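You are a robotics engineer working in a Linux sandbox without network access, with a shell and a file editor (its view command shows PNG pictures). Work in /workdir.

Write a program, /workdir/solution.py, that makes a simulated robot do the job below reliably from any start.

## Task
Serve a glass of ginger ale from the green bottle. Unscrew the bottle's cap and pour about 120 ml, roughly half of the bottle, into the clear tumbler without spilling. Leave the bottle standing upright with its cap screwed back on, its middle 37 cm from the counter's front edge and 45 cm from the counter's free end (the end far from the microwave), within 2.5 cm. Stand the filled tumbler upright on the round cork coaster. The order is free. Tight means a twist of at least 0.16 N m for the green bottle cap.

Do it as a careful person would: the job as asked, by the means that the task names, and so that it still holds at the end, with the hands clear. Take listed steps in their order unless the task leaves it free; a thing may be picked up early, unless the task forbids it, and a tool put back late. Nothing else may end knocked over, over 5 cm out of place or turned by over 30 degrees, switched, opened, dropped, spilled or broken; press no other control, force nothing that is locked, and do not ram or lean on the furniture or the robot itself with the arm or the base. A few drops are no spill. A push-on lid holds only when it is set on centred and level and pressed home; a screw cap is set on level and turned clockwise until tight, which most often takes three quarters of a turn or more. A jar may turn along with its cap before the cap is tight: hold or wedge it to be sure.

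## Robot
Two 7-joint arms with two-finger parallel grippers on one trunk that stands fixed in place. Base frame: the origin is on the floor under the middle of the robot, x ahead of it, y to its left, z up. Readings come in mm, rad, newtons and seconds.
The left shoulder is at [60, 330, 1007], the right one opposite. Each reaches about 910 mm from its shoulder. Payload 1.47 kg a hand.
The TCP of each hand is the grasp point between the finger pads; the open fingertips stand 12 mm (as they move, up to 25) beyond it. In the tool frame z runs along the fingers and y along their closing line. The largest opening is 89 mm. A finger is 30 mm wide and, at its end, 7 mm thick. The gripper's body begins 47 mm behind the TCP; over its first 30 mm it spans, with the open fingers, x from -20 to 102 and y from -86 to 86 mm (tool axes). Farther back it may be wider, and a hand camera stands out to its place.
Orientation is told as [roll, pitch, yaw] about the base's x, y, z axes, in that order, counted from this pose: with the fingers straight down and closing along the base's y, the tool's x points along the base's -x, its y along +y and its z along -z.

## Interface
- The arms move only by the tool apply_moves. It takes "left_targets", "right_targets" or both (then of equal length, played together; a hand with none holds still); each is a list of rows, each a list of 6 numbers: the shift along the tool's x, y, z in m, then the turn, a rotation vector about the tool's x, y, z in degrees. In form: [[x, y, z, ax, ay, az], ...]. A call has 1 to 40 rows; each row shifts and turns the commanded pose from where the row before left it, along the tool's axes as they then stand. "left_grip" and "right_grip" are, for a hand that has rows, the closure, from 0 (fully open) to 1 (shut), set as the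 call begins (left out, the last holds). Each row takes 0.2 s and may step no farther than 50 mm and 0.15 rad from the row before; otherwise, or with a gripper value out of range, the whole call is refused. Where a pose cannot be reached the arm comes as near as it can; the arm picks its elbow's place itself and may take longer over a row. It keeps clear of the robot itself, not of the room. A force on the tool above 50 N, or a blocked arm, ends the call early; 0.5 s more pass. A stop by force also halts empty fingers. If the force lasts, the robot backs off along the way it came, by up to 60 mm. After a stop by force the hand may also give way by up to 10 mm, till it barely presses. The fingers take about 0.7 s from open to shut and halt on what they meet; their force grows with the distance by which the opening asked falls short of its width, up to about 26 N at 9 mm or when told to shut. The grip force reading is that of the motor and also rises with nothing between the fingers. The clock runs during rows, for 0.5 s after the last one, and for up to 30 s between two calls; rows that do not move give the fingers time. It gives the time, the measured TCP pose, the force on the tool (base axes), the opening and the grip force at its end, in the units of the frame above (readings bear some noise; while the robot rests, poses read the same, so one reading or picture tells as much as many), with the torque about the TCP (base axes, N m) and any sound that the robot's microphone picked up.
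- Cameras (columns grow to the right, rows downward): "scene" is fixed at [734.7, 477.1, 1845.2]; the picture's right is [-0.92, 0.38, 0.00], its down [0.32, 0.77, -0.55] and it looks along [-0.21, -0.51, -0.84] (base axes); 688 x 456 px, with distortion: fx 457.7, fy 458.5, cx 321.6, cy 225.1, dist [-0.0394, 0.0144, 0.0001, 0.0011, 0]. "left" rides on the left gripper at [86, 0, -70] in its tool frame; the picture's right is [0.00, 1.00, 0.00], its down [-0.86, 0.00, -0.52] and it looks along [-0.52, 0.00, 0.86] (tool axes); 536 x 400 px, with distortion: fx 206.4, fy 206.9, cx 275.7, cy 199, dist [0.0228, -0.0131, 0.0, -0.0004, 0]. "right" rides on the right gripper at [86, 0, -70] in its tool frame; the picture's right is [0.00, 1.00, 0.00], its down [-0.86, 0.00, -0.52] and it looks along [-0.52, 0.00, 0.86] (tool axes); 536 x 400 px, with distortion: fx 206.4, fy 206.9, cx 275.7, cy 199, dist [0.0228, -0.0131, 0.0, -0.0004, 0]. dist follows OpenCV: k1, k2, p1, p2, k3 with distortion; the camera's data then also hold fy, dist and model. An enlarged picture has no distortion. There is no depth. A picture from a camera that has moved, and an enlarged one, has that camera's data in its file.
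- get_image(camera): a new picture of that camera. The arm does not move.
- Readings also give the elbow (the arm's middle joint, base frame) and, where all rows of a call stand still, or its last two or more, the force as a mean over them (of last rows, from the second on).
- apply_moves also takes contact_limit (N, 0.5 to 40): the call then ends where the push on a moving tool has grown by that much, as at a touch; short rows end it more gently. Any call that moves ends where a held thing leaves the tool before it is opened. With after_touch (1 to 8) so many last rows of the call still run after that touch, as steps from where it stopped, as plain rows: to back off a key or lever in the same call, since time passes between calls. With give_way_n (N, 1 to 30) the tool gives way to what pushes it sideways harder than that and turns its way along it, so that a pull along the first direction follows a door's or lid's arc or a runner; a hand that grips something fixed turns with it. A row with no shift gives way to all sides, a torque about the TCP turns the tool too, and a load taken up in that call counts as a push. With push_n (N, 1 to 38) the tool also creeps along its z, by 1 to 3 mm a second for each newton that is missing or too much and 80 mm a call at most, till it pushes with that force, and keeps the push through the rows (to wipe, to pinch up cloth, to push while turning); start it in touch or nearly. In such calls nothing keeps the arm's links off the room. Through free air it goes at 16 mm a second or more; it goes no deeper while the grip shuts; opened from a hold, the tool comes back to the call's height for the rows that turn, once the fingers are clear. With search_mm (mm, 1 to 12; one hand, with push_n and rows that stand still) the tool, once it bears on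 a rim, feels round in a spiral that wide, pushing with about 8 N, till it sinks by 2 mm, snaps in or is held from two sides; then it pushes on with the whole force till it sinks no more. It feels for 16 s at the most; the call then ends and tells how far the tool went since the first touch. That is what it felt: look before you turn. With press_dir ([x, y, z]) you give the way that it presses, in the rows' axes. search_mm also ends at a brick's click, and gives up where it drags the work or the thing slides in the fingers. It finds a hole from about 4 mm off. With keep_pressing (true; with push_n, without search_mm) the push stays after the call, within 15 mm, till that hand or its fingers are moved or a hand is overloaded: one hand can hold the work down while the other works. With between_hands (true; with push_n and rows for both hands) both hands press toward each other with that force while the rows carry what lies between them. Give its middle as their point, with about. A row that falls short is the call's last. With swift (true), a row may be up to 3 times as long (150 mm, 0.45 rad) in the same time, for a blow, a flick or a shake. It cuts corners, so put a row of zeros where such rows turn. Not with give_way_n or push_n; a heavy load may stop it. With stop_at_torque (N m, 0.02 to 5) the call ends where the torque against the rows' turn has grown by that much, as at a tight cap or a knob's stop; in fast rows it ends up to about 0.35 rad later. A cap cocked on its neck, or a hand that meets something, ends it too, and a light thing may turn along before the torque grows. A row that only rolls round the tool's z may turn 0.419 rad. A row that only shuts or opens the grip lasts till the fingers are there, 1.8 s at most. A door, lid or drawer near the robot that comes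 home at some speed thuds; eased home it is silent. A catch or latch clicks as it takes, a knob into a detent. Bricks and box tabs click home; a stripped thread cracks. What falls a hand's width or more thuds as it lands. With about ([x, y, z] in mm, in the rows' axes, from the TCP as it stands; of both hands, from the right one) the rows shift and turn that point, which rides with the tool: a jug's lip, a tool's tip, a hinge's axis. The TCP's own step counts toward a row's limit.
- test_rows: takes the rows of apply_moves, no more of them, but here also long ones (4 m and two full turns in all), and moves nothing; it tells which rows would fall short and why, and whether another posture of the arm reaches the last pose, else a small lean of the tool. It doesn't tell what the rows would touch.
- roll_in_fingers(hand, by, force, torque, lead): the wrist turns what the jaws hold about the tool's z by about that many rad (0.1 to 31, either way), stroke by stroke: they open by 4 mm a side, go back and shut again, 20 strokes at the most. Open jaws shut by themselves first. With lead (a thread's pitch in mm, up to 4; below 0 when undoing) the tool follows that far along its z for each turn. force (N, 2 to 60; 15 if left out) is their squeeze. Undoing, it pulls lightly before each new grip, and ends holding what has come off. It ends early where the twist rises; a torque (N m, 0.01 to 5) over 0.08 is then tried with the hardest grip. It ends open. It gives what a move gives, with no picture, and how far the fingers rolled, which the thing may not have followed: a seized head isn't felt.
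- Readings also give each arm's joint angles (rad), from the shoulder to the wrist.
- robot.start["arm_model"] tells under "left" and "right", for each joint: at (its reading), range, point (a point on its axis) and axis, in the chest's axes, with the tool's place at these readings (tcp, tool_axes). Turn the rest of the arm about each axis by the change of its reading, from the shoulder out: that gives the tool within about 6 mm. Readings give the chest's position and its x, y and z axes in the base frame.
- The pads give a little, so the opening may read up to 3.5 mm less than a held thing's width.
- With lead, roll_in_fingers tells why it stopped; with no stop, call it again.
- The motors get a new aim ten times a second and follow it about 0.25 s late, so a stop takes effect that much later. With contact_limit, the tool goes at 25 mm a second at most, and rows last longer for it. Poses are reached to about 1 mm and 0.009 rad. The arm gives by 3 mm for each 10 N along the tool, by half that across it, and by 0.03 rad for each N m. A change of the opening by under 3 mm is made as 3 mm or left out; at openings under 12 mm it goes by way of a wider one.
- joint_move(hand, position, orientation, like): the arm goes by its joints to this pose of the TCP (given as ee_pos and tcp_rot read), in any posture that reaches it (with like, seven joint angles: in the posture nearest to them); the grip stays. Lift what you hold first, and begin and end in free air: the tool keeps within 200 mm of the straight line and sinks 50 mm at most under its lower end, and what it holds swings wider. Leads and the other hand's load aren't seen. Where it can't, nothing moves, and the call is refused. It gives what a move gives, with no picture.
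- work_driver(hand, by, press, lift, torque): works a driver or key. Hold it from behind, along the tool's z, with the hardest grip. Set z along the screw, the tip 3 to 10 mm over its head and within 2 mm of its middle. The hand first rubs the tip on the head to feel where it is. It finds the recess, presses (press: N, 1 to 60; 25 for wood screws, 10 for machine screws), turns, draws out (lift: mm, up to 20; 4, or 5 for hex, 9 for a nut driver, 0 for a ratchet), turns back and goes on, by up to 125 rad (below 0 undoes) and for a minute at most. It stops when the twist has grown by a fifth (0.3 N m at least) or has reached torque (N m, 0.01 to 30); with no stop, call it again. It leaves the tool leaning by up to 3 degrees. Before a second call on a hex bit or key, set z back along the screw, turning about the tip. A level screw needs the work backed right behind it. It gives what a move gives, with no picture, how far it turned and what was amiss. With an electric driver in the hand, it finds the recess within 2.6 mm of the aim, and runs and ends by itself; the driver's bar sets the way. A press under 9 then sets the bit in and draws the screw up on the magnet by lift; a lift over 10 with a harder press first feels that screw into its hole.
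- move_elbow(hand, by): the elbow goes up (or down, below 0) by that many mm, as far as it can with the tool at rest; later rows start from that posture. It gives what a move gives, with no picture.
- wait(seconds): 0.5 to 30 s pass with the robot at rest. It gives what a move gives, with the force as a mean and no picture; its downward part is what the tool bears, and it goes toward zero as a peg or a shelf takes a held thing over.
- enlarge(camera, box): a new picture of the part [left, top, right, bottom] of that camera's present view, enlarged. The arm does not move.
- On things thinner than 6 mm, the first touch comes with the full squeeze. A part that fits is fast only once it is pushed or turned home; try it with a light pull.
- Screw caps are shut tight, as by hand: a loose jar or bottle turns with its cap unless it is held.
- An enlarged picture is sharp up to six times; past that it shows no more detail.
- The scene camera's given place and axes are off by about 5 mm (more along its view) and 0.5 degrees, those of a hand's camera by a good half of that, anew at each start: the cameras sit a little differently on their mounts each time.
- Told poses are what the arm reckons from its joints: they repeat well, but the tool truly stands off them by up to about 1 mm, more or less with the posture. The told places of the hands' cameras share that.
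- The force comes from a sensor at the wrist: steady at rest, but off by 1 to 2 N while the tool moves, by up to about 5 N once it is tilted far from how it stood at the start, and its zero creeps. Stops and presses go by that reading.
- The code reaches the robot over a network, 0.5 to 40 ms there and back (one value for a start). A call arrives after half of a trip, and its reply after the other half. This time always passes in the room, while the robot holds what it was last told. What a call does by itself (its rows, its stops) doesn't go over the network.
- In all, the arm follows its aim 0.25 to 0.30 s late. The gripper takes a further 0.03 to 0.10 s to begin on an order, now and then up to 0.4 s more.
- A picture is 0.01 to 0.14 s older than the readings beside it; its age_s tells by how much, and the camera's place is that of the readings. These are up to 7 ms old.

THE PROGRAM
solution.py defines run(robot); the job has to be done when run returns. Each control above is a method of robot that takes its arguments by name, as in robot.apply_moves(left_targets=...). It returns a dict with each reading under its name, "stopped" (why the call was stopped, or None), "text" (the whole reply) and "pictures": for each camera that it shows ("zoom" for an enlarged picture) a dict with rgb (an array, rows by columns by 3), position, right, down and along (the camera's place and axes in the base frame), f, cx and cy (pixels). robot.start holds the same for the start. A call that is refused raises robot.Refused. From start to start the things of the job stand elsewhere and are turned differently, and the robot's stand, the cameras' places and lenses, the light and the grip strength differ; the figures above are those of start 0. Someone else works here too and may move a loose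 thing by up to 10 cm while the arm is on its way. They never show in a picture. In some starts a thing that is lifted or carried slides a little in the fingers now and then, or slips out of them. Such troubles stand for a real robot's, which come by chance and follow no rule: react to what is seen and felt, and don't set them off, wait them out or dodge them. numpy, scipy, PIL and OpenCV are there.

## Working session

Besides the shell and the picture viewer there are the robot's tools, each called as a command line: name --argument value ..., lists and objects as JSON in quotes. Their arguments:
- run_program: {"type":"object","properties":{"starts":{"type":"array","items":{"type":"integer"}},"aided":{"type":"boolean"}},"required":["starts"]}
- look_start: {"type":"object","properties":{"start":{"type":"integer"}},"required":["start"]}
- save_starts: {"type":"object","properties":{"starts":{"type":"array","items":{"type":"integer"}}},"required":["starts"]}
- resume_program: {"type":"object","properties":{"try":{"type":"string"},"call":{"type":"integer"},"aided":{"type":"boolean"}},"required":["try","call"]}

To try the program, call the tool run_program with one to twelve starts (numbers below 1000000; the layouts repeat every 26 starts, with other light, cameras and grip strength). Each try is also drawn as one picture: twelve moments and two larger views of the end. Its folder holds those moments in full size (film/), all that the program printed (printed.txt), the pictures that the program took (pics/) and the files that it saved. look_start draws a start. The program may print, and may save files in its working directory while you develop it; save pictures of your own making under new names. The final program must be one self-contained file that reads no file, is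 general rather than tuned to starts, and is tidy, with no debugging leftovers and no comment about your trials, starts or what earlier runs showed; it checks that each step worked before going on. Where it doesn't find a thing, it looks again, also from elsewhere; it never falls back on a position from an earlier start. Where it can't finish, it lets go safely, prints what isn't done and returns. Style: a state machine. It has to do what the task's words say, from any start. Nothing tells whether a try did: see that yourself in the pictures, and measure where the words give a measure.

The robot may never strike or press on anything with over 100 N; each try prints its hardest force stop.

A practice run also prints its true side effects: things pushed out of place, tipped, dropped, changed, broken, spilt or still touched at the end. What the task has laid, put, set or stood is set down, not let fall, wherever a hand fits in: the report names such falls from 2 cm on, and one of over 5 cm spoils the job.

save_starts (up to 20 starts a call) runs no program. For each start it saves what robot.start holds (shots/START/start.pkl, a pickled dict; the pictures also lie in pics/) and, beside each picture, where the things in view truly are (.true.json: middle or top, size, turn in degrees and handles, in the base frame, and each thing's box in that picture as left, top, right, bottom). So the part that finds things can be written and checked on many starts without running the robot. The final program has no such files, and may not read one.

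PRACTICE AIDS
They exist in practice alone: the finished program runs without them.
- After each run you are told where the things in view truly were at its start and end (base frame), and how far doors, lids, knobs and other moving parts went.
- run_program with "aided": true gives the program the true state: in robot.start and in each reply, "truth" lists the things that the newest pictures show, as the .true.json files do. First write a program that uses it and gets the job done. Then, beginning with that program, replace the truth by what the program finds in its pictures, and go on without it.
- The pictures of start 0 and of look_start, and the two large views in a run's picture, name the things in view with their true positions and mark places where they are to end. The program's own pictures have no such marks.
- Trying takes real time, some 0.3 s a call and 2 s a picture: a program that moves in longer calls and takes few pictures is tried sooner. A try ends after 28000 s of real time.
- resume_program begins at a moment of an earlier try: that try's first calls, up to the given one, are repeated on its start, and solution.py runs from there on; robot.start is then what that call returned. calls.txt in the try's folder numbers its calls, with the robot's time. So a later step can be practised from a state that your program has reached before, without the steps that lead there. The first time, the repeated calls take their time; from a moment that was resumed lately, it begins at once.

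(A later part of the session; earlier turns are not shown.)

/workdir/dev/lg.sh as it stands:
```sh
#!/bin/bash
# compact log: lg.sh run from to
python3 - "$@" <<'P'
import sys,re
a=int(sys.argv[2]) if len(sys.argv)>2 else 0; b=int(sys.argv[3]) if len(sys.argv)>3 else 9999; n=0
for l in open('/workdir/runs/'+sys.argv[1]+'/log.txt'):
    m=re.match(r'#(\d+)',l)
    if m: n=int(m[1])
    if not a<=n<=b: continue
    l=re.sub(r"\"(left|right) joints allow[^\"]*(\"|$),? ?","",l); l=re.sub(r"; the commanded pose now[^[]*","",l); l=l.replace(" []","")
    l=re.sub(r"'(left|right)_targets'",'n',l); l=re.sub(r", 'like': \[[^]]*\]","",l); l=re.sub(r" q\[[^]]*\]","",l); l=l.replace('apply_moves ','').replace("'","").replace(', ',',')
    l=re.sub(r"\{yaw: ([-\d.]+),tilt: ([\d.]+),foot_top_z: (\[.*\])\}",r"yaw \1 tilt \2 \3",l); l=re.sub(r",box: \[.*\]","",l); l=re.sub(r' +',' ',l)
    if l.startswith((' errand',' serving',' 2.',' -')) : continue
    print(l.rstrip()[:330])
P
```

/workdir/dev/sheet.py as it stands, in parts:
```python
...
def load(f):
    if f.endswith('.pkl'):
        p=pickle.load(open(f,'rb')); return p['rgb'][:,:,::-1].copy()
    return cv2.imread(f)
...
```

```bash
cd /workdir/dev && ./lg.sh 009_start2 8 40 | cut -c1-260; ls /workdir/runs; ls /workdir/runs/009_start0
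```

```text
#8 t=11.7 (3s) {n: 6,n: 6} | l p[599.6,239.9,1179.8] w88.7 F[-1.1,-0.3,-0.3] T[0.02,-0.15,0.02] | r p[600.3,-239.6,1179.2] w88.7 F[-0.6,0.4,0.8] T[-0.04,0.01,-0.04]
#9 t=11.7 (1s) get_image {camera: left}
#10 t=11.7 (1s) get_image {camera: right}
 find bottle 9 [([713.0,-432.0,924.3],2.08)]
 find coaster 9 [([499.7,1.2,924.3],1.97)]
 find tumbler 9 [([728.2,-321.5,924.3],1.34),([515.5,-55.5,924.3],0.6),([514.0,59.3,924.3],0.4)]
#11 t=11.7 (11s) enlarge {camera: right}
 find tumbler 1 [([727.9,-322.0,924.3],2.32),([714.7,-302.7,924.3],0.31),([700.4,-316.1,924.3],0.25)]
 corner [ 385. -550. 924.27] {left: array([ 0.38, 3.69, 2.44,-0. , 0.01, 0. ]),right: array([ 0.34, 0.49,-0.25,-0. ,-0. , 0. ]),scene: array([ 0.09, 2.5 ,-1.05,-0. , 0. , 0. ])}
===== decide
===== transfer
#12 t=26.5 (20s) joint_move {hand: left} | l p[349.9,520.5,1214.8] w88.7 F[0.3,0.1,0.2] T[-0.01,0.05,0.0]
#13 t=28.7 (5s) joint_move {hand: right} | r p[692.5,-262.5,1149.1] w88.7 F[-0.6,-0.5,1.0] T[0.14,0.02,0.1]
#14 t=28.7 (2s) enlarge {camera: right}
 find tumbler 1 [([727.4,-320.7,924.3],1.73),([702.1,-311.5,924.3],0.34),([745.7,-306.3,924.3],0.27)]
#15 t=29.9 (3s) {n: 3} | r p[691.9,-261.6,1039.4] w88.7 F[-0.2,-0.2,0.8] T[0.1,0.04,0.04]
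#16 t=29.9 (2s) enlarge {camera: right}
 find tumbler 1 [([727.9,-321.4,924.3],2.29),([703.2,-344.7,924.3],0.31),([752.7,-309.0,924.3],0.29)]
#17 t=31.6 (4s) {n: 5} | r p[728.0,-321.5,997.4] w88.7 F[-0.4,-0.2,0.9] T[0.11,0.03,0.05]
#18 t=33.1 (5s) {n: 1,right_grip: 1.0} | r p[727.9,-320.4,997.0] w78.8 F[-0.43,-0.17,0.92] T[0.11,0.04,0.09]
 truth tumbler [ 729. -323. 971.] yaw -102.0 tilt 0 [925.0,1017.0]
#19 t=34.0 (3s) {n: 1} | r p[728.0,-322.3,1023.9] w78.8 F[-0.3,-0.2,-1.7] T[0.1,0.02,0.04]
 truth tumbler [ 730. -324. 998.] yaw -102.0 tilt 0 [952.0,1044.0]
#20 t=34.0 (2s) get_image {camera: right}
#21 t=38.2 (13s) {n: 18} | r p[608.3,121.0,1027.0] w79.6 F[-0.5,-1.2,4.1] T[-0.04,0.23,-0.03]
 truth tumbler [614. 121. 972.] yaw -52.0 tilt 1 [925.0,1019.0]
#22 t=38.2 (2s) get_image {camera: right}
#23 t=39.4 (4s) {n: 11,contact_limit: 3.5} | r p[608.9,121.4,1026.7] w79.6 F[0.2,-0.1,2.4] T[0.01,0.06,-0.1] STOP stopped in row 3 (right hand): the force on the tool changed by as much as was asked["stopped in row 3 (right hand): the force on the tool changed
#24 t=40.3 (3s) {n: 1,right_grip: 0.0} | r p[609.4,120.6,1026.5] w88.7 F[-0.39,0.38,1.28] T[-0.05,0.1,-0.06]
 truth tumbler [614. 121. 971.] yaw -52.0 tilt 0 [925.0,1017.0]
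#25 t=41.6 (3s) {n: 3} | r p[541.1,108.3,1066.8] w88.7 F[-0.7,0.8,0.9] T[-0.08,0.06,-0.13]
#26 t=41.6 (2s) enlarge {camera: right}
 find tumbler 1 [([611.7,119.7,924.0],2.16),([591.9,128.4,924.0],0.28),([595.6,103.4,924.0],0.18)]
#27 t=42.8 (3s) {n: 2} | r p[540.9,109.0,1149.7] w88.7 F[-0.7,0.5,1.2] T[-0.05,0.09,-0.09]
===== decide
===== transfer
#28 t=45.1 (4s) joint_move {hand: left} | l p[350.0,520.2,1215.2] w88.7 F[-0.3,0.0,0.2] T[-0.01,-0.05,0.0]
#29 t=48.0 (8s) joint_move {hand: right} | r p[350.8,-519.7,1215.2] w88.7 F[0.0,-0.1,-0.1] T[0.01,0.01,0.0]
#30 t=51.9 (10s) joint_move {hand: right} | r p[668.5,-498.5,1149.4] w88.7 F[0.1,1.5,0.5] T[-0.09,0.06,-0.12]
#31 t=51.9 (2s) enlarge {camera: right}
 find bottle 1 [([713.0,-433.2,924.3],1.38)]
#32 t=53.3 (4s) {n: 4} | r p[668.7,-498.9,992.9] w88.7 F[0.0,1.4,1.0] T[-0.14,0.09,-0.12]
#33 t=53.3 (2s) enlarge {camera: right}
 find bottle 1 [([717.3,-429.5,924.3],1.23)]
#34 t=54.9 (4s) {n: 5} | r p[717.8,-429.4,985.4] w88.7 F[-0.1,1.4,0.3] T[-0.07,0.04,-0.14]
#35 t=56.6 (5s) {n: 1,right_grip: 1.0} | r p[717.4,-429.1,985.8] w52.7 F[0.0,1.46,0.6] T[-0.11,0.03,-0.11]
 truth green bottle [ 715. -432. 1000.] yaw -121.0 tilt 0 [925.0,1074.0]
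 truth green bottle cap [ 715. -433. 1070.] yaw -121.0 tilt 0 [1062.0,1078.0]
#36 t=57.5 (4s) {n: 1} | r p[717.8,-429.6,1010.7] w52.7 F[0.1,1.5,-1.7] T[-0.09,0.05,-0.11]
 truth green bottle [ 715. -433. 1025.] yaw -120.0 tilt 0 [950.0,1099.0]
 truth green bottle cap [ 716. -433. 1095.] yaw -120.0 tilt 0 [1088.0,1103.0]
#37 t=57.5 (3s) get_image {camera: right}
#38 t=62.5 (18s) {n: 22} | r p[460.2,120.6,1012.5] w52.7 F[0.6,1.4,-2.6] T[0.02,0.0,0.06]
 truth green bottle [ 459. 117. 1026.] yaw -93.0 tilt 0 [952.0,1101.0]
 truth green bottle cap [ 459. 116. 1097.] yaw -93.0 tilt 0 [1089.0,1104.0]
#39 t=62.5 (2s) get_image {camera: right}
#40 t=65.1 (8s) {n: 10,contact_limit: 3.5} | r p[460.0,120.2,985.8] w52.7 F[1.1,1.6,-0.1] T[-0.05,0.01,0.06] STOP stopped in row 10 (right hand): the force on the tool changed by as much as was asked["stopped in row 10 (right hand): the force on the tool chang
 truth green bottle [ 459. 116. 1000.] yaw -93.0 tilt 0 [925.0,1074.0]
 truth green bottle cap [ 459. 116. 1070.] yaw -93.0 tilt 0 [1062.0,1078.0]
003_start3
004_start0
005_start0
006_start0
007_start10
007_start12
007_start16
007_start2
007_start21
007_start24
007_start3
007_start5
008_start0
008_start13
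008_start2
008_start5
009_start0
009_start13
009_start2
009_start5
calls.txt
film
film.png
job011.pkl
job026.pkl
job033.pkl
job044.pkl
job058.pkl
job078.pkl
job095.pkl
log.txt
pics
printed.txt
solution.py
v000_left.pkl
v000_right.pkl
v000_scene.pkl
v003_left.pkl
v004_right.pkl
v006_left.pkl
v007_right.pkl
v009_left.pkl
v010_right.pkl
v011_left.pkl
v014_right.pkl
v016_right.pkl
v020_right.pkl
v022_right.pkl
v026_right.pkl
v029_right.pkl
v031_right.pkl
v035_left.pkl
v037_left.pkl
v040_left.pkl
v045_right.pkl
v048_right.pkl
v049_right.pkl
v051_right.pkl
v058_right.pkl
v060_left.pkl
v062_left.pkl
v064_right.pkl
v066_right.pkl
v068_right.pkl
v072_right.pkl
v077_right.pkl
v081_left.pkl
v083_left.pkl
v087_left.pkl
v089_left.pkl
v094_left.pkl
v098_right.pkl
v100_right.pkl
v104_right.pkl
v106_right.pkl
v110_right.pkl
v114_scene.pkl
v115_left.pkl
v116_left.pkl
```

```bash
cd /workdir/dev && cat sheet.py load.py e3.py; ls /workdir/runs/005_start0 /workdir/runs/005_start0/pics /workdir/runs/006_start0/pics | head -80
```

```text
import sys,cv2,numpy as np,pickle
def load(f):
    if f.endswith('.pkl'):
        p=pickle.load(open(f,'rb')); return p['rgb'][:,:,::-1].copy()
    return cv2.imread(f)
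def sheet(files,out,cols=3,w=640,h=480,labels=None):
    ims=[]
    for k,f in enumerate(files):
        im=load(f) if isinstance(f,str) else f
        s=min(w/im.shape[1],h/im.shape[0]); im=cv2.resize(im,None,fx=s,fy=s,interpolation=cv2.INTER_AREA if s<1 else cv2.INTER_CUBIC)
        if im.ndim==2: im=cv2.cvtColor(im,cv2.COLOR_GRAY2BGR)
        t=np.zeros((h,w,3),np.uint8); t[:im.shape[0],:im.shape[1]]=im[:h,:w]
        cv2.putText(t,labels[k] if labels else (f.split('/')[-1] if isinstance(f,str) else str(k)),(4,16),0,0.5,(0,255,255),1); ims.append(t)
    while len(ims)%cols: ims.append(np.zeros((h,w,3),np.uint8))
    cv2.imwrite(out,np.vstack([np.hstack(ims[i:i+cols]) for i in range(0,len(ims),cols)]))
if __name__=='__main__':
    sheet(sys.argv[5:],'/workdir/my/'+sys.argv[1],int(sys.argv[2]),int(sys.argv[3]),int(sys.argv[4]))
import glob,pickle,json,os,sys,numpy as np
def build(parts):
    src=''.join(open(f).read() for f in sorted(glob.glob('/workdir/dev/src/*.py')) if os.path.basename(f)[0] in parts)
    open('/tmp/built.py','w').write(src); g={'__name__':'built'}; exec(compile(src,'/tmp/built.py','exec'),g); return {k:v for k,v in g.items() if not k.startswith('__')}
np.set_printoptions(precision=2,suppress=True,linewidth=170)
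def truth(s):
    T={}
    for c in ['scene','left','right']:
        for t in json.load(open(f'/workdir/shots/{s%26}/pics/000_{c}.true.json'))['things']: T.setdefault(t['name'],t)
    c=T['counter top']['top']
    return dict(bottle=np.array(T['green bottle']['centre'][:2]),tumbler=np.array(T['tumbler']['centre'][:2]),coaster=np.array(T['coaster']['centre'][:2]),corner=np.array([c[0]-355,c[1]-670]))

def weigh(b, h, s=1):
    rep = b.note(b.r.wait(seconds=s)); print('  weigh', h, rep[h+'_mean force'], rep[h+'_ft_torque'], rep['clock'], extra(rep)); return np.array(rep[h+'_mean force'])
def extra(rep):
    return [l for l in rep['text'].split('\n') if not l.startswith(('left_', 'right_', 'chest', 'clock'))]
def run(robot):
    b = Bot(robot)
    b.note(robot.wait(seconds=0.5))
    pl, Rl = b.pose('left'); pr, Rr = b.pose('right')
    m_t = Rr.T @ (np.array([520, 0.7, 1074]) - pr)
    G = np.array([440, 301, 1023.])
    b.path('left', [(pl+[0, 0, 70], Rl), ([540, 300, 1230], Rl), ([540, 540, 1200], from_rpy([0, 0, -1.3]))], step=45)
    b.move('right', pr+[0, 0, 30], Rr)
    weigh(b, 'right')
    yaw = 90
    f = np.array([np.cos(np.radians(yaw)), np.sin(np.radians(yaw)), 0]); d = np.cross(f, UP)
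    Ru = rotv(UP*np.radians(5)) @ Rr
    def pose(th):
        t = np.radians(th); R = rotv(f*t) @ Ru
        H = np.interp(th, [45, 60, 80, 95], [62, 36, 20, 15])
        L = G + UP*H - d*np.interp(th, [45, 55], [22, 12])
        return L - 12.5*(np.cos(t)*d - np.sin(t)*UP) - R @ m_t, R
    p45, R45 = pose(45)
    b.path('right', [([p45[0], 150, 1030], Ru), (p45+[0, 0, 10], R45), (p45, R45)])
    weigh(b, 'right')
    pic = b.shot('left', 'l_p45'); b.shot('right', 'r_p45')
    pic = b.shot('scene')
    box = box_round(pic, G+[-30, 0, -10], 110)
    cur = 45
    def go(th):
        nonlocal cur
        n = max(1, int(abs(th-cur)/5))
        rep = b.path('right', [pose(a) for a in np.linspace(cur, th, n+1)[1:]], turn=0.05 if th > cur else 0.1)
        cur = th
        print(extra(rep))
    for th in [50, 55, 60, 65, 70, 75]:
        go(th)
        weigh(b, 'right', 0.5); b.shot('right', 'r_p%d' % th); weigh(b, 'right', 0.5); weigh(b, 'right', 1)
        if th in (65, 75): b.zoom('scene', box, 's_p%d' % th)
    go(45); weigh(b, 'right', 1); weigh(b, 'right', 1)
    for th in [55, 65, 75]:
        go(th); weigh(b, 'right', 1)
    go(78); b.zoom('scene', box, 's_p78'); b.shot('right', 'r_p78')
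    for i in range(4): weigh(b, 'right', 0.5)
    go(45); weigh(b, 'right', 1)
    b.zoom('scene', box, 's_end'); pic = b.shot('left', 'l_end'); b.zoom('left', box_round(pic, G-[0,0,45], 70), 'l_endz')
    print(b.truth['tumbler'], b.truth['green bottle'])
    b.path('right', [(p45+[0, 0, 10], R45), ([p45[0], 150, 1030], Ru), (pr+[0, 0, 30], Rr)])
    weigh(b, 'right')
    b.move('right', pr+[0, 0, 4], Rr)
    b.move('right', pr+[0, 0, -3], Rr, step=2, contact_limit=2)
    b.shot('right', 'r_back')
    b.path('left', [([540, 300, 1230], Rl), (pl+[0, 0, 70], Rl), (pl, Rl)], step=45)
    b.shot('left', 'l_back')
    b.move('left', pl+[0, 0, -45], Rl, step=2, contact_limit=3)
    weigh(b, 'left')
    b.shot('right', 'r_on')
    print(b.truth['green bottle cap'], b.truth['green bottle'])
    for i in range(4):
        p, R = b.pose('left')
        rep = b.note(robot.apply_moves(left_targets=[[0, 0, 0.003*0.3/6.28, 0, 0, np.degrees(0.3)]]*4, push_n=4))
        print(rep['left_ee_pos'], rep['left_joint angles'], rep['left_ft_force'], rep['left_ft_torque'], rep['stopped'], extra(rep))
    b.shot('right', 'r_on2'); print(b.truth['green bottle cap'], b.truth['green bottle'])
/workdir/runs/005_start0:
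calls.txt
film
film.png
l_cap0.pkl
l_cap1.pkl
l_cap2.pkl
l_cap3.pkl
l_cap4.pkl
pics
printed.txt
r_cap0.pkl
r_cap1.pkl
r_cap2.pkl
r_cap3_0.pkl
r_cap3_1.pkl
r_cap4.pkl
solution.py

/workdir/runs/005_start0/pics:
057_zoom.json
057_zoom.png
060_left.json
060_left.png
061_right.json
061_right.png
063_left.json
063_left.png
064_right.json
064_right.png
069_left.json
069_left.png
070_right.json
070_right.png
073_right.json
073_right.png
076_right.json
076_right.png
077_left.json
077_left.png
079_left.json
079_left.png
080_right.json
080_right.png

/workdir/runs/006_start0/pics:
082_right.json
082_right.png
090_left.json
090_left.png
091_right.json
091_right.png
092_scene.json
092_scene.png
095_right.json
095_right.png
100_right.json
100_right.png
106_right.json
106_right.png
111_right.json
111_right.png
114_zoom.json
114_zoom.png
118_right.json
118_right.png
123_right.json
123_right.png
126_zoom.json
126_zoom.png
139_zoom.json
139_zoom.png
140_right.json
140_right.png
147_zoom.json
147_zoom.png
148_left.json
148_left.png
149_zoom.json
149_zoom.png
```

```bash
cd /workdir/dev && cat > vs.py <<'E'
#!/usr/bin/env python3
# vs.py cols run:num ...  -> contact sheet of logged views
import sys,glob,pickle,cv2,numpy as np
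cols=int(sys.argv[1]); ims=[]; run=None
for a in sys.argv[2:]:
    if ':' in a: run,a=a.split(':')
    for f in sorted(glob.glob('/workdir/runs/%s/v%03d*.pkl'%(run,int(a)))):
        d=pickle.load(open(f,'rb')); im=cv2.imdecode(d['png'],1)
        W=1600//cols if cols>2 else 800
        im=cv2.resize(im,(W,W*3//4),interpolation=cv2.INTER_AREA)
        cv2.putText(im,run+' '+f.split('/')[-1][:-4],(5,18),0,0.55,(0,0,255),2); ims.append(im)
while len(ims)%cols: ims.append(np.zeros_like(ims[0]))
cv2.imwrite('/workdir/my/a.png',np.vstack([np.hstack(ims[i:i+cols]) for i in range(0,len(ims),cols)]))
E
chmod +x vs.py; ./vs.py 3 009_start0:29 31 45 48 51 58 66 72 104
```

```text
(no output)
```

View /workdir/my/a.png

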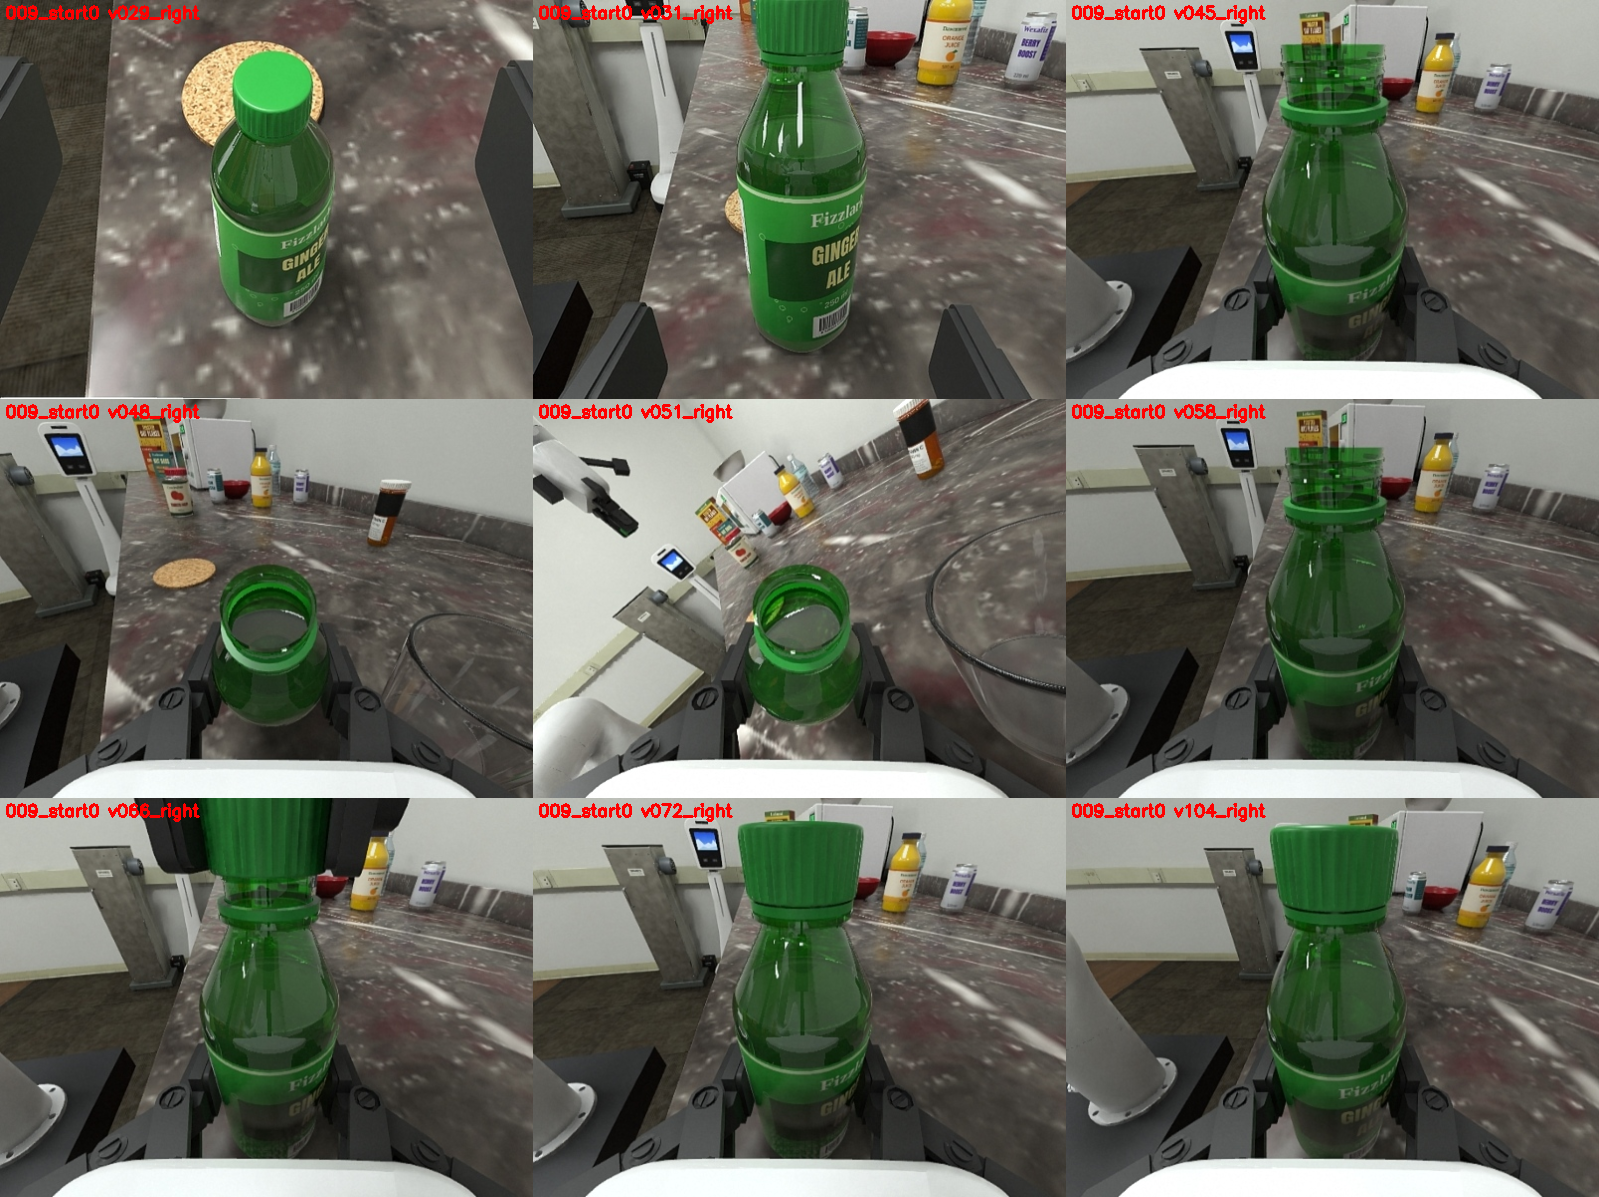

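```bash
cd /workdir/runs && grep -v "^\[\]" 006_start0/printed.txt | cut -c1-200 | head -90; cat 006_start0/calls.txt | sed -n 78,150p | cut -c1-110
```

```text
move left to [ 540  540 1200] err [ -20.6 -538.2  -10.8] [-0.29  -0.361 11.918] q [ 0.67   0.639 -0.159  0.464  0.106  2.035  2.639] F [0.1, -0.1, 0.0] [0.02, 0.02, -0.01] w 30.4 stop None t 164.3
move right to [ 520.8    0.8 1015.1] err [ 0.1 -0.1  0.7] [-0.003 -0.024  0.116] q [-0.087  0.199  0.347  2.185  1.714  1.225 -2.391] F [-0.9, 0.9, -1.3] [-0.21, 0.01, -0.12] w 51.6 stop None t 165.2
  weigh right [-0.87, 1.02, -1.43] [-0.2, 0.01, -0.13] 166.8 []
move right to [ 346.857  301.169 1030.42 ] err [0.643 0.531 0.38 ] [-0.072 -0.048 -0.301] q [ 0.386  0.443  0.7    1.878  2.15   0.665 -1.845] F [-0.7, 1.3, -1.5] [-0.19, 0.0, -0.05] w 51.1 stop None 
  weigh right [-0.67, 1.06, -1.53] [-0.18, 0.0, -0.05] 172.2 []
move right to [ 347.37   301.169 1028.161] err [-0.17  -0.069  0.239] [0.194 0.059 0.176] q [ 0.372  0.457  0.71   1.881  2.136  0.684 -1.761] F [-0.4, 0.7, -1.8] [-0.12, -0.01, -0.01] w 51.1 stop Non
["right joints allow a turn about the tool's z of: [6.283, -1.396]"]
  weigh right [-0.47, 0.93, -1.75] [-0.15, 0.0, -0.03] 174.4 []
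  weigh right [-0.47, 0.94, -1.77] [-0.15, 0.0, -0.01] 175.4 []
  weigh right [-0.48, 0.95, -1.77] [-0.14, 0.0, -0.02] 176.9 []
move right to [ 348.46   301.169 1026.269] err [0.64  0.231 0.331] [ 0.182 -0.045  0.14 ] q [ 0.361  0.471  0.719  1.876  2.128  0.689 -1.681] F [-0.8, 0.8, -1.6] [-0.16, -0.03, -0.08] w 51.1 stop Non
["right joints allow a turn about the tool's z of: [6.283, -1.396]"]
  weigh right [-0.75, 0.78, -1.53] [-0.16, -0.02, -0.08] 178.9 []
  weigh right [-0.75, 0.81, -1.54] [-0.18, -0.02, -0.08] 180.0 []
  weigh right [-0.74, 0.82, -1.52] [-0.18, -0.02, -0.07] 181.5 []
move right to [ 345.154  301.169 1024.693] err [-0.854 -0.069 -0.293] [-0.251  0.151  0.032] q [ 0.354  0.471  0.733  1.887  2.14   0.686 -1.604] F [-0.1, 0.9, -1.4] [-0.19, -0.02, 0.04] w 51.1 stop N
["right joints allow a turn about the tool's z of: [6.283, -1.571]"]
  weigh right [-0.18, 0.88, -1.4] [-0.19, -0.02, 0.01] 183.5 []
  weigh right [-0.2, 0.87, -1.41] [-0.2, -0.02, 0.01] 184.6 []
  weigh right [-0.18, 0.87, -1.42] [-0.17, -0.02, 0.02] 186.1 []
move right to [ 342.48   301.169 1028.044] err [-0.38  -0.269 -0.044] [-0.119  0.058  0.017] q [ 0.319  0.478  0.777  1.89   2.135  0.681 -1.531] F [-0.5, 0.9, -1.9] [-0.13, -0.02, -0.04] w 51.1 stop 
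["right joints allow a turn about the tool's z of: [6.283, -1.571]"]
  weigh right [-0.6, 0.97, -1.71] [-0.13, -0.01, -0.06] 188.1 []
  weigh right [-0.61, 0.96, -1.7] [-0.16, -0.02, -0.05] 189.1 []
  weigh right [-0.6, 0.94, -1.7] [-0.15, -0.02, -0.05] 190.7 []
move right to [ 340.456  301.169 1031.6  ] err [0.144 0.231 0.4  ] [-0.034 -0.158 -0.046] q [ 0.309  0.478  0.791  1.89   2.136  0.682 -1.45 ] F [-0.7, 0.4, -1.6] [-0.15, -0.01, -0.07] w 51.1 stop Non
["right joints allow a turn about the tool's z of: [6.283, -1.745]"]
  weigh right [-0.69, 0.42, -1.54] [-0.17, -0.01, -0.06] 192.7 []
  weigh right [-0.7, 0.43, -1.55] [-0.16, -0.02, -0.07] 193.8 []
  weigh right [-0.68, 0.42, -1.55] [-0.17, -0.02, -0.07] 195.3 []
move right to [ 339.098  301.169 1035.304] err [-0.298 -0.269 -0.804] [0.264 0.104 0.011] q [ 0.293  0.478  0.806  1.895  2.142  0.691 -1.368] F [-0.4, 0.9, -1.8] [-0.13, 0.0, -0.01] w 51.1 stop None 
["right joints allow a turn about the tool's z of: [6.109, -1.745]"]
  weigh right [-0.48, 0.81, -1.57] [-0.18, -0.01, -0.02] 197.3 []
  weigh right [-0.46, 0.8, -1.53] [-0.16, -0.01, -0.04] 198.3 []
  weigh right [-0.46, 0.78, -1.5] [-0.15, -0.01, -0.01] 199.9 []
move right to [ 346.857  301.169 1030.42 ] err [0.243 0.131 0.58 ] [-0.166  0.056 -0.267] q [ 0.38   0.445  0.709  1.878  2.15   0.66  -1.843] F [-0.3, 0.6, -1.2] [-0.19, -0.02, -0.01] w 51.1 stop Non
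["right joints allow a turn about the tool's z of: [6.283, -1.222]"]
  weigh right [-0.26, 0.59, -1.2] [-0.21, -0.02, 0.01] 203.2 []
  weigh right [-0.25, 0.59, -1.2] [-0.18, -0.01, 0.01] 204.7 []
move right to [ 348.46   301.169 1026.269] err [ 0.04   0.131 -0.169] [-0.046 -0.127  0.091] q [ 0.356  0.471  0.728  1.876  2.126  0.682 -1.684] F [-0.7, 0.7, -1.2] [-0.2, -0.02, -0.06] w 51.1 stop N
["right joints allow a turn about the tool's z of: [6.283, -1.396]"]
  weigh right [-0.7, 0.63, -1.33] [-0.17, -0.02, -0.06] 207.6 []
move right to [ 342.48   301.169 1028.044] err [-0.18   0.231  0.456] [0.094 0.021 0.056] q [ 0.335  0.473  0.756  1.888  2.138  0.693 -1.527] F [-0.3, 0.3, -1.3] [-0.18, -0.03, -0.01] w 51.1 stop Non
["right joints allow a turn about the tool's z of: [6.283, -1.571]"]
  weigh right [-0.27, 0.29, -1.31] [-0.19, -0.03, 0.02] 210.5 []
move right to [ 339.098  301.169 1035.304] err [-0.098 -0.169  0.496] [-0.082 -0.387 -0.092] q [ 0.312  0.466  0.785  1.895  2.143  0.691 -1.361] F [-0.3, 1.0, -1.3] [-0.16, -0.01, 0.01] w 51.1 stop N
["right joints allow a turn about the tool's z of: [6.109, -1.745]"]
  weigh right [-0.34, 1.12, -1.39] [-0.18, -0.01, 0.01] 213.4 []
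move right to [ 338.608  301.169 1037.572] err [ 0.792 -0.169  0.128] [-0.149 -0.114 -0.146] q [ 0.305  0.468  0.794  1.894  2.14   0.691 -1.306] F [-0.8, 0.7, -1.5] [-0.15, -0.01, -0.07] w 51.1 stop 
["right joints allow a turn about the tool's z of: [6.109, -1.745]"]
  weigh right [-0.76, 0.76, -1.42] [-0.15, -0.01, -0.07] 215.5 []
  weigh right [-0.75, 0.75, -1.37] [-0.16, -0.01, -0.07] 216.5 []
  weigh right [-0.76, 0.74, -1.35] [-0.13, -0.01, -0.07] 217.6 []
  weigh right [-0.75, 0.76, -1.32] [-0.14, -0.01, -0.06] 218.6 []
move right to [ 346.857  301.169 1030.42 ] err [-0.657 -0.369 -0.22 ] [-0.18   0.17  -0.095] q [ 0.37   0.449  0.721  1.881  2.142  0.66  -1.841] F [-0.3, 0.9, -1.0] [-0.24, -0.03, 0.0] w 51.1 stop No
["right joints allow a turn about the tool's z of: [6.283, -1.222]"]
  weigh right [-0.34, 0.99, -0.56] [-0.27, -0.02, -0.01] 221.9 []
{'name': 'tumbler', 'centre': [440.0, 301.0, 977.0], 'size': [80.0, 78.0, 92.0], 'yaw': 110.0, 'tilt': 0, 'foot_top_z': [931.0, 1023.0]} {'name': 'green bottle', 'centre': [353.0, 299.0, 1038.0], 'siz
move right to [ 520.8    0.8 1015.1] err [-0.6  0.2 -0.5] [-0.014 -0.117 -0.167] q [-0.065  0.197  0.325  2.19   1.723  1.227 -2.398] F [-0.1, 1.1, -0.7] [-0.24, 0.03, 0.0] w 51.1 stop None t 226.2
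  weigh right [-0.26, 1.03, -0.77] [-0.23, 0.03, 0.0] 227.8 []
move right to [520.8   0.8 989.1] err [0.3 0.  0.6] [0.236 0.037 0.398] q [-0.063  0.262  0.321  2.183  1.719  1.236 -2.452] F [-0.6, 1.5, -0.2] [-0.2, 0.03, -0.05] w 51.1 stop None t 228.6
move right to [520.8   0.8 982.1] err [ 0.6 -0.2  7.5] [0.122 0.052 0.398] q [-0.063  0.262  0.319  2.182  1.717  1.234 -2.45 ] F [-0.2, 1.3, 0.6] [-0.21, 0.02, -0.02] w 51.1 stop stopped in row 2 (ri
move left to [ 519.5    0.9 1131.7] err [ 0.5 22.2 71. ] [-0.128 -0.002 -0.   ] q [ 0.627  0.658 -0.148  0.377  0.105  2.101  2.611] F [-0.2, -0.2, 0.0] [0.03, -0.03, -0.02] w 30.0 stop None t 233.3
move left to [ 519.5    0.9 1086.7] err [-1.2  2.6 15. ] [0. 0. 0.] q [ 0.672  0.326 -0.07   1.237  0.023  1.573  2.655] F [-0.1, -0.4, 0.8] [0.07, 0.0, -0.02] w 30.0 stop stopped in row 16 (left hand
  weigh left [-0.04, -0.46, 0.89] [0.07, 0.0, -0.02] 247.2 []
{'name': 'green bottle cap', 'centre': [518.0, 3.0, 1082.0], 'size': [30.0, 30.0, 15.0], 'yaw': 123.0, 'tilt': 0, 'foot_top_z': [1075.0, 1090.0]} {'name': 'green bottle', 'centre': [520.0, 0.0, 1000.0
[518.2, 3.8, 1101.4] [0.569, 0.319, 0.066, 1.248, -0.023, 1.564, 1.478] [0.1, -0.2, 4.5] [0.02, -0.06, -0.01] None ["left joints allow a turn about the tool's z of: [4.712, -1.571]"]
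[518.3, 3.8, 1101.3] [0.468, 0.328, 0.204, 1.243, -0.07, 1.569, 0.305] [0.2, 0.0, 4.6] [-0.02, -0.01, -0.01] None ["left joints allow a turn about the tool's z of: [3.491, -2.793]"]
[518.3, 3.5, 1101.3] [0.36, 0.332, 0.346, 1.251, -0.115, 1.564, -0.867] [0.4, 0.3, 4.2] [0.02, 0.02, -0.01] None ["left joints allow a turn about the tool's z of: [2.269, -4.014]"]
[519.2, 4.9, 1101.4] [0.253, 0.354, 0.492, 1.241, -0.171, 1.578, -2.03] [0.8, 1.3, 4.2] [0.09, -0.1, 0.01] None ["left joints allow a turn about the tool's z of: [1.047, -5.236]"]
{'name': 'green bottle cap', 'centre': [519.0, 4.0, 1082.0], 'size': [30.0, 30.0, 15.0], 'yaw': -152.0, 'tilt': 0, 'foot_top_z': [1074.0, 1090.0]} {'name': 'green bottle', 'centre': [520.0, -1.0, 1000
78 177.9 s apply_moves
79 178.9 s wait
80 179.0 s get_image
81 180.0 s wait
82 181.5 s wait
83 182.5 s apply_moves
84 183.5 s wait
85 183.5 s get_image
86 184.6 s wait
87 186.1 s wait
88 187.1 s apply_moves
89 188.1 s wait
90 188.1 s get_image
91 189.1 s wait
92 190.7 s wait
93 190.7 s enlarge
94 191.7 s apply_moves
95 192.7 s wait
96 192.7 s get_image
97 193.8 s wait
98 195.3 s wait
99 196.2 s apply_moves
100 197.3 s wait
101 197.3 s get_image
102 198.3 s wait
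103 199.9 s wait
104 199.9 s enlarge
105 201.7 s apply_moves
106 203.2 s wait
107 204.7 s wait
108 206.1 s apply_moves
109 207.6 s wait
110 209.0 s apply_moves
111 210.5 s wait
112 211.9 s apply_moves
113 213.4 s wait
114 214.4 s apply_moves
115 214.4 s enlarge
116 214.5 s get_image
117 215.5 s wait
118 216.5 s wait
119 217.6 s wait
120 218.6 s wait
121 220.3 s apply_moves
122 221.9 s wait
123 221.9 s enlarge
124 221.9 s get_image
125 222.0 s enlarge
126 226.2 s apply_moves
127 227.8 s wait
128 228.6 s apply_moves
129 229.6 s apply_moves
130 229.6 s get_image
131 233.3 s apply_moves
132 233.3 s get_image
133 241.9 s apply_moves
134 245.7 s apply_moves
135 247.2 s wait
136 247.2 s get_image
137 248.6 s apply_moves
138 250.0 s apply_moves
139 251.3 s apply_moves
140 252.7 s apply_moves
141 252.7 s get_image
```

```bash
cd /workdir/dev && ./lg.sh 009_start5 10 62 | cut -c1-200 | grep -v "get_image\|enlarge"; grep -A3 "serving" /workdir/runs/009_start5/log.txt | head -20; ls /workdir/runs/009_start5/job*
```

```text
 find bottle 9 [([903.0,-285.2,924.4],1.81)]
 find coaster 9 [([523.8,174.5,924.4],1.9)]
 find tumbler 9 [([600.8,-79.0,924.4],1.06),([536.2,187.8,924.4],0.39),([891.2,502.8,924.4],0.33)]
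 find tumbler 1 [([602.0,-78.7,924.4],2.6),([580.0,-63.5,924.4],0.29),([630.5,-56.7,924.4],0.24)]
 corner [ 335. -698. 924.43] {left: array([ 0.39,-3.11, 0.14, 0. , 0. ,-0. ]),right: array([ 2.32, 4.64,-5.67, 0. ,-0. ,-0. ]),scene: array([-2.9 ,-4.07, 6.04,-0.01, 0. , 0. ])}
===== decide
===== transfer
#12 t=28.9 (29s) joint_move {hand: left} | l p[349.8,520.3,1214.7] w88.8 F[0.2,0.2,-0.3] T[-0.03,0.04,-0.01]
#13 t=31.1 (6s) joint_move {hand: right} | r p[349.8,-520.2,1215.2] w88.8 F[0.0,-0.1,0.0] T[0.0,-0.02,0.01]
#14 t=34.0 (6s) joint_move {hand: right} | r p[595.8,-147.5,1149.2] w88.8 F[0.5,0.2,0.2] T[-0.05,0.03,0.02]
 find tumbler 1 [([601.9,-79.9,924.4],2.13),([608.5,-95.9,924.4],0.23),([623.1,-63.0,924.4],0.16)]
#16 t=35.3 (3s) {n: 3} | r p[594.7,-148.8,1038.4] w88.8 F[0.2,0.2,0.0] T[-0.06,0.02,0.0]
 find tumbler 1 [([601.7,-80.0,924.4],2.48),([600.2,-92.4,924.4],0.24),([580.9,-67.6,924.4],0.19)]
#18 t=36.9 (3s) {n: 4} | r p[602.1,-80.2,998.9] w88.8 F[0.6,0.1,0.1] T[-0.04,0.04,0.04]
#19 t=38.6 (5s) {n: 1,right_grip: 1.0} | r p[601.8,-80.1,999.1] w78.0 F[0.1,0.28,0.27] T[-0.04,0.0,-0.04]
#20 t=39.6 (3s) {n: 2} | r p[602.2,-80.2,1029.9] w78.0 F[0.5,0.2,-2.7] T[-0.05,0.03,0.03]
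 truth tumbler [ 602. -78. 1002.] yaw 113.0 tilt 0 [956.0,1048.0]
#22 t=42.4 (9s) {n: 10} | r p[523.7,174.3,1030.4] w78.0 F[-0.2,0.4,-2.0] T[-0.13,0.0,-0.06]
 truth tumbler [ 524. 177. 1002.] yaw 106.0 tilt 0 [956.0,1048.0]
 find coaster 1 [([524.8,176.8,924.4],2.06)]
#24 t=43.3 (3s) {n: 1} | r p[524.4,176.6,1030.7] w78.0 F[0.3,0.3,-2.4] T[-0.07,0.02,-0.01]
 truth tumbler [ 525. 179. 1003.] yaw 106.0 tilt 0 [956.0,1049.0]
#25 t=46.0 (8s) {n: 10,contact_limit: 3.5} | r p[524.6,176.9,1005.2] w78.0 F[0.7,0.3,-1.7] T[-0.04,0.03,0.02] STOP stopped in row 10 (right hand): the force on the tool changed by as much as was asked
 truth tumbler [525. 179. 977.] yaw 106.0 tilt 0 [931.0,1024.0]
#26 t=47.0 (3s) {n: 1,right_grip: 0.0} | r p[524.6,177.0,1005.3] w88.8 F[0.39,0.34,-0.48] T[-0.05,0.02,0.01]
#27 t=48.1 (2s) {n: 3} | r p[509.0,109.5,1044.3] w88.8 F[0.4,0.4,-0.4] T[0.0,0.02,0.01]
 find tumbler 1 [([526.1,175.9,930.4],1.7),([542.8,195.6,930.4],0.23),([545.9,186.7,930.4],0.16)]
#29 t=49.5 (3s) {n: 3} | r p[509.7,108.3,1148.9] w88.8 F[0.3,0.0,0.1] T[-0.05,0.01,0.0]
===== decide
===== transfer
#30 t=54.8 (10s) joint_move {hand: left} | l p[350.4,519.8,1215.1] w88.8 F[0.1,0.1,-0.2] T[-0.02,0.01,0.0]
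#31 t=57.5 (7s) joint_move {hand: right} | r p[350.0,-520.0,1215.3] w88.8 F[0.3,0.0,0.2] T[0.0,0.03,0.0]
#32 t=60.5 (8s) joint_move {hand: right} | r p[837.8,-252.8,1149.4] w88.8 F[-0.1,0.5,0.4] T[-0.01,0.05,-0.02]
 find bottle 1 [([902.0,-285.6,924.4],1.48)]
#34 t=62.2 (4s) {n: 1} | r p[838.6,-252.0,1113.8] w88.8 F[0.3,0.7,0.3] T[-0.02,0.07,-0.07]
 find bottle 1 [([901.8,-285.6,924.4],1.37)]
#36 t=64.5 (4s) {n: 4} | r p[900.9,-285.9,1078.2] w88.8 F[0.2,0.6,0.4] T[-0.01,0.06,-0.05]
#37 t=65.9 (3s) {n: 1,right_grip: 1.0} | r p[901.5,-285.6,1079.2] w29.6 F[0.05,0.62,0.36] T[-0.06,0.06,-0.05]
#38 t=66.8 (4s) {n: 1} | r p[901.9,-286.6,1105.2] w29.6 F[-0.5,0.2,-1.4] T[0.01,0.08,-0.01]
 truth green bottle [ 904. -286. 1026.] yaw 147.0 tilt 1 [951.0,1101.0]
 truth green bottle cap [ 903. -287. 1096.] yaw 147.0 tilt 1 [1089.0,1104.0]
 truth green bottle cap [ 903. -286. 1097.] yaw 147.0 tilt 1 [1089.0,1104.0]
#40 t=71.9 (17s) {n: 22} | r p[428.8,89.2,1104.8] w29.6 F[0.4,0.6,-1.9] T[-0.03,0.07,-0.07]
 truth green bottle [ 431. 90. 1025.] yaw 163.0 tilt 1 [950.0,1100.0]
 truth green bottle cap [ 430. 89. 1096.] yaw 163.0 tilt 1 [1088.0,1103.0]
#42 t=74.6 (14s) {n: 10,contact_limit: 3.5} | r p[429.2,90.6,1079.3] w29.6 F[0.2,0.8,0.6] T[-0.02,0.11,-0.06] STOP stopped in row 10 (right hand): the force on the tool changed by as much as was asked
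 truth green bottle [ 431. 91. 1000.] yaw 163.0 tilt 1 [925.0,1075.0]
 truth green bottle cap [ 431. 90. 1070.] yaw 163.0 tilt 1 [1063.0,1078.0]
#43 t=76.2 (6s) {n: 1,right_grip: 0.0} | r p[429.4,90.1,1079.4] w88.4 F[0.01,0.49,0.67] T[0.01,0.11,-0.02]
 truth green bottle [431. 92. 999.] yaw 163.0 tilt 0 [925.0,1074.0]
 truth green bottle cap [ 431. 92. 1070.] yaw 163.0 tilt 0 [1062.0,1077.0]
#44 t=77.3 (3s) {n: 3} | r p[358.4,103.7,1112.8] w88.4 F[0.1,0.2,0.2] T[0.0,0.04,-0.01]
 find bottle 1 [([431.0,91.6,924.0],1.33)]
#46 t=78.2 (3s) {n: 1} | r p[358.3,103.6,1149.4] w88.4 F[0.1,0.3,0.1] T[-0.02,0.01,-0.02]
===== decide
===== hold
#47 t=81.0 (7s) joint_move {hand: left} | l p[349.8,520.2,1214.8] w88.8 F[-0.3,-0.1,-0.3] T[0.0,-0.04,-0.01]
#48 t=83.6 (9s) joint_move {hand: right} | r p[349.6,-520.3,1214.8] w88.4 F[-0.1,0.1,0.1] T[-0.01,-0.01,-0.01]
#49 t=86.9 (11s) joint_move {hand: right} | r p[428.7,12.5,1149.4] w88.4 F[0.3,0.1,0.3] T[-0.08,0.02,0.01]
 find bottle 1 [([433.0,91.4,924.0],1.18)]
#51 t=88.4 (5s) {n: 4} | r p[431.4,12.1,991.8] w88.4 F[0.4,0.0,-0.2] T[0.0,0.02,0.0]
 find bottle 1 [([432.2,89.6,924.0],1.31)]
#53 t=89.9 (5s) {n: 4} | r p[433.1,90.1,985.0] w88.4 F[0.6,0.0,0.4] T[-0.1,0.03,0.04]
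#54 t=91.6 (7s) {n: 1,right_grip: 1.0} | r p[432.4,89.6,985.2] w51.6 F[0.34,0.31,0.44] T[-0.1,0.0,0.04]
 truth green bottle [ 432. 92. 1000.] yaw 162.0 tilt 0 [925.0,1074.0]
 truth green bottle cap [ 433. 92. 1070.] yaw 162.0 tilt 0 [1062.0,1078.0]
===== uncap
#55 t=94.4 (12s) {n: 11,left_grip: 0.48} | l p[432.7,88.8,1135.0] w46.0 F[-0.1,0.2,-0.8] T[-0.02,-0.01,-0.01]
neck [1.14 2.26 0. ] 0.13753988957428845
#57 t=96.8 (10s) {n: 8} | l p[432.3,88.7,1135.3] w46.0 F[-0.4,0.3,-0.2] T[-0.04,-0.06,0.0]
neck [1.14 4.1 0. ] 0.5478872967263062
#59 t=98.3 (5s) {n: 4} | l p[433.0,93.2,1088.7] w46.0 F[0.0,0.1,-0.4] T[-0.02,0.01,-0.01]
#60 t=100.3 (7s) {n: 1,left_grip: 1.0} | l p[433.6,93.5,1087.8] w30.0 F[0.16,-0.14,-0.51] T[-0.01,-0.03,0.0]
#62 t=162.5 (241s) roll_in_fingers {hand: left,by: -24.0,force: 40.0,lead: -3.0} | l p[432.4,91.4,1098.6] w30.0 F[-0.2,-0.3,-0.7] T[0.03,-0.02,0.0] STOP it has come off its thread and is still held [f
 truth green bottle cap [ 432. 91. 1081.] yaw -126.0 tilt 0 [1074.0,1089.0]
   serving None
===== transfer
#12 t=28.9 (29s) joint_move {'hand': 'left', 'like': [0.27, -0.41, -0.58, 1.63, -0.23, 1.86, 0.19]} | l p[349.8, 520.3, 1214.7] w88.8 F[0.2, 0.2, -0.3] T[-0.03, 0.04, -0.01] q[0.22, -0.4, -0.55, 1.63, -0.22, 1.85, 0.18]  
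#13 t=31.1 (6s) joint_move {'hand': 'right', 'like': [0.27, -0.41, -0.58, 1.63, -0.23, 1.86, 0.19]} | r p[349.8, -520.2, 1215.2] w88.8 F[0.0, -0.1, 0.0] T[0.0, -0.02, 0.01] q[0.22, -0.4, -0.55, 1.63, -0.21, 1.85, 0.17]  
--
   serving namespace(hand='right', grip=Grip(height=61.0, pitch=5.0, width=52.0, cost=0.0), station=array([430.,  90., 924.]), first=np.float64(88.62148470411734), yaw=np.float64(96.0), posture=array([-0.12, -0.29,  0.39,  2.34,  1.72,  1.34, -2.06]), cost=np.float64(11.518648314101547))
===== transfer
#30 t=54.8 (10s) joint_move {'hand': 'left', 'like': [0.27, -0.41, -0.58, 1.63, -0.23, 1.86, 0.19]} | l p[350.4, 519.8, 1215.1] w88.8 F[0.1, 0.1, -0.2] T[-0.02, 0.01, 0.0] q[0.22, -0.4, -0.55, 1.63, -0.22, 1.85, 0.18]  
#31 t=57.5 (7s) joint_move {'hand': 'right', 'like': [0.27, -0.41, -0.58, 1.63, -0.23, 1.86, 0.19]} | r p[350.0, -520.0, 1215.3] w88.8 F[0.3, 0.0, 0.2] T[0.0, 0.03, 0.0] q[0.24, -0.4, -0.56, 1.63, -0.22, 1.85, 0.18]  
--
   serving namespace(hand='right', grip=Grip(height=61.0, pitch=5.0, width=52.0, cost=0.0), station=array([431. ,  91.6, 924. ]), first=np.float64(88.65283446606699), yaw=np.float64(96.0), posture=array([-0.12, -0.28,  0.39,  2.33,  1.72,  1.33, -2.06]), cost=np.float64(3.5480311587187776))
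===== hold
#47 t=81.0 (7s) joint_move {'hand': 'left', 'like': [0.27, -0.41, -0.58, 1.63, -0.23, 1.86, 0.19]} | l p[349.8, 520.2, 1214.8] w88.8 F[-0.3, -0.1, -0.3] T[0.0, -0.04, -0.01] q[0.22, -0.4, -0.55, 1.63, -0.22, 1.85, 0.18]  
#48 t=83.6 (9s) joint_move {'hand': 'right', 'like': [0.27, -0.41, -0.58, 1.63, -0.23, 1.86, 0.19]} | r p[349.6, -520.3, 1214.8] w88.4 F[-0.1, 0.1, 0.1] T[-0.01, -0.01, -0.01] q[0.24, -0.4, -0.56, 1.63, -0.22, 1.85, 0.18]  
--
   serving namespace(hand='right', grip=Grip(height=61.0, pitch=5.0, width=52.0, cost=0.0), station=array([431. ,  91.6, 924. ]), first=np.float64(88.65283446606699), yaw=np.float64(96.0), posture=array([-0.12, -0.28,  0.39,  2.33,  1.72,  1.33, -2.06]), cost=np.float64(3.5480311587187776))
===== transfer
#100 t=262.7 (7s) joint_move {'hand': 'left', 'like': [0.27, -0.41, -0.58, 1.63, -0.23, 1.86, 0.19]} | l p[350.6, 520.3, 1214.7] w88.8 F[-0.3, -0.3, -0.8] T[0.06, -0.05, 0.0] q[0.23, -0.4, -0.56, 1.63, -0.22, 1.85, 0.18]  
#101 t=263.6 (3s) joint_move {'hand': 'right', 'like': [-0.11, -0.37, 0.42, 2.4, 1.81, 1.25, -2.05]} | r p[424.5, 12.7, 1149.1] w88.8 F[0.4, 0.2, 0.0] T[-0.04, 0.02, 0.01] q[-0.12, -0.37, 0.42, 2.4, 1.81, 1.25, -2.05]  
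--
/workdir/runs/009_start5/job011.pkl
/workdir/runs/009_start5/job029.pkl
/workdir/runs/009_start5/job046.pkl
/workdir/runs/009_start5/job054.pkl
/workdir/runs/009_start5/job065.pkl
/workdir/runs/009_start5/job079.pkl
/workdir/runs/009_start5/job099.pkl
```

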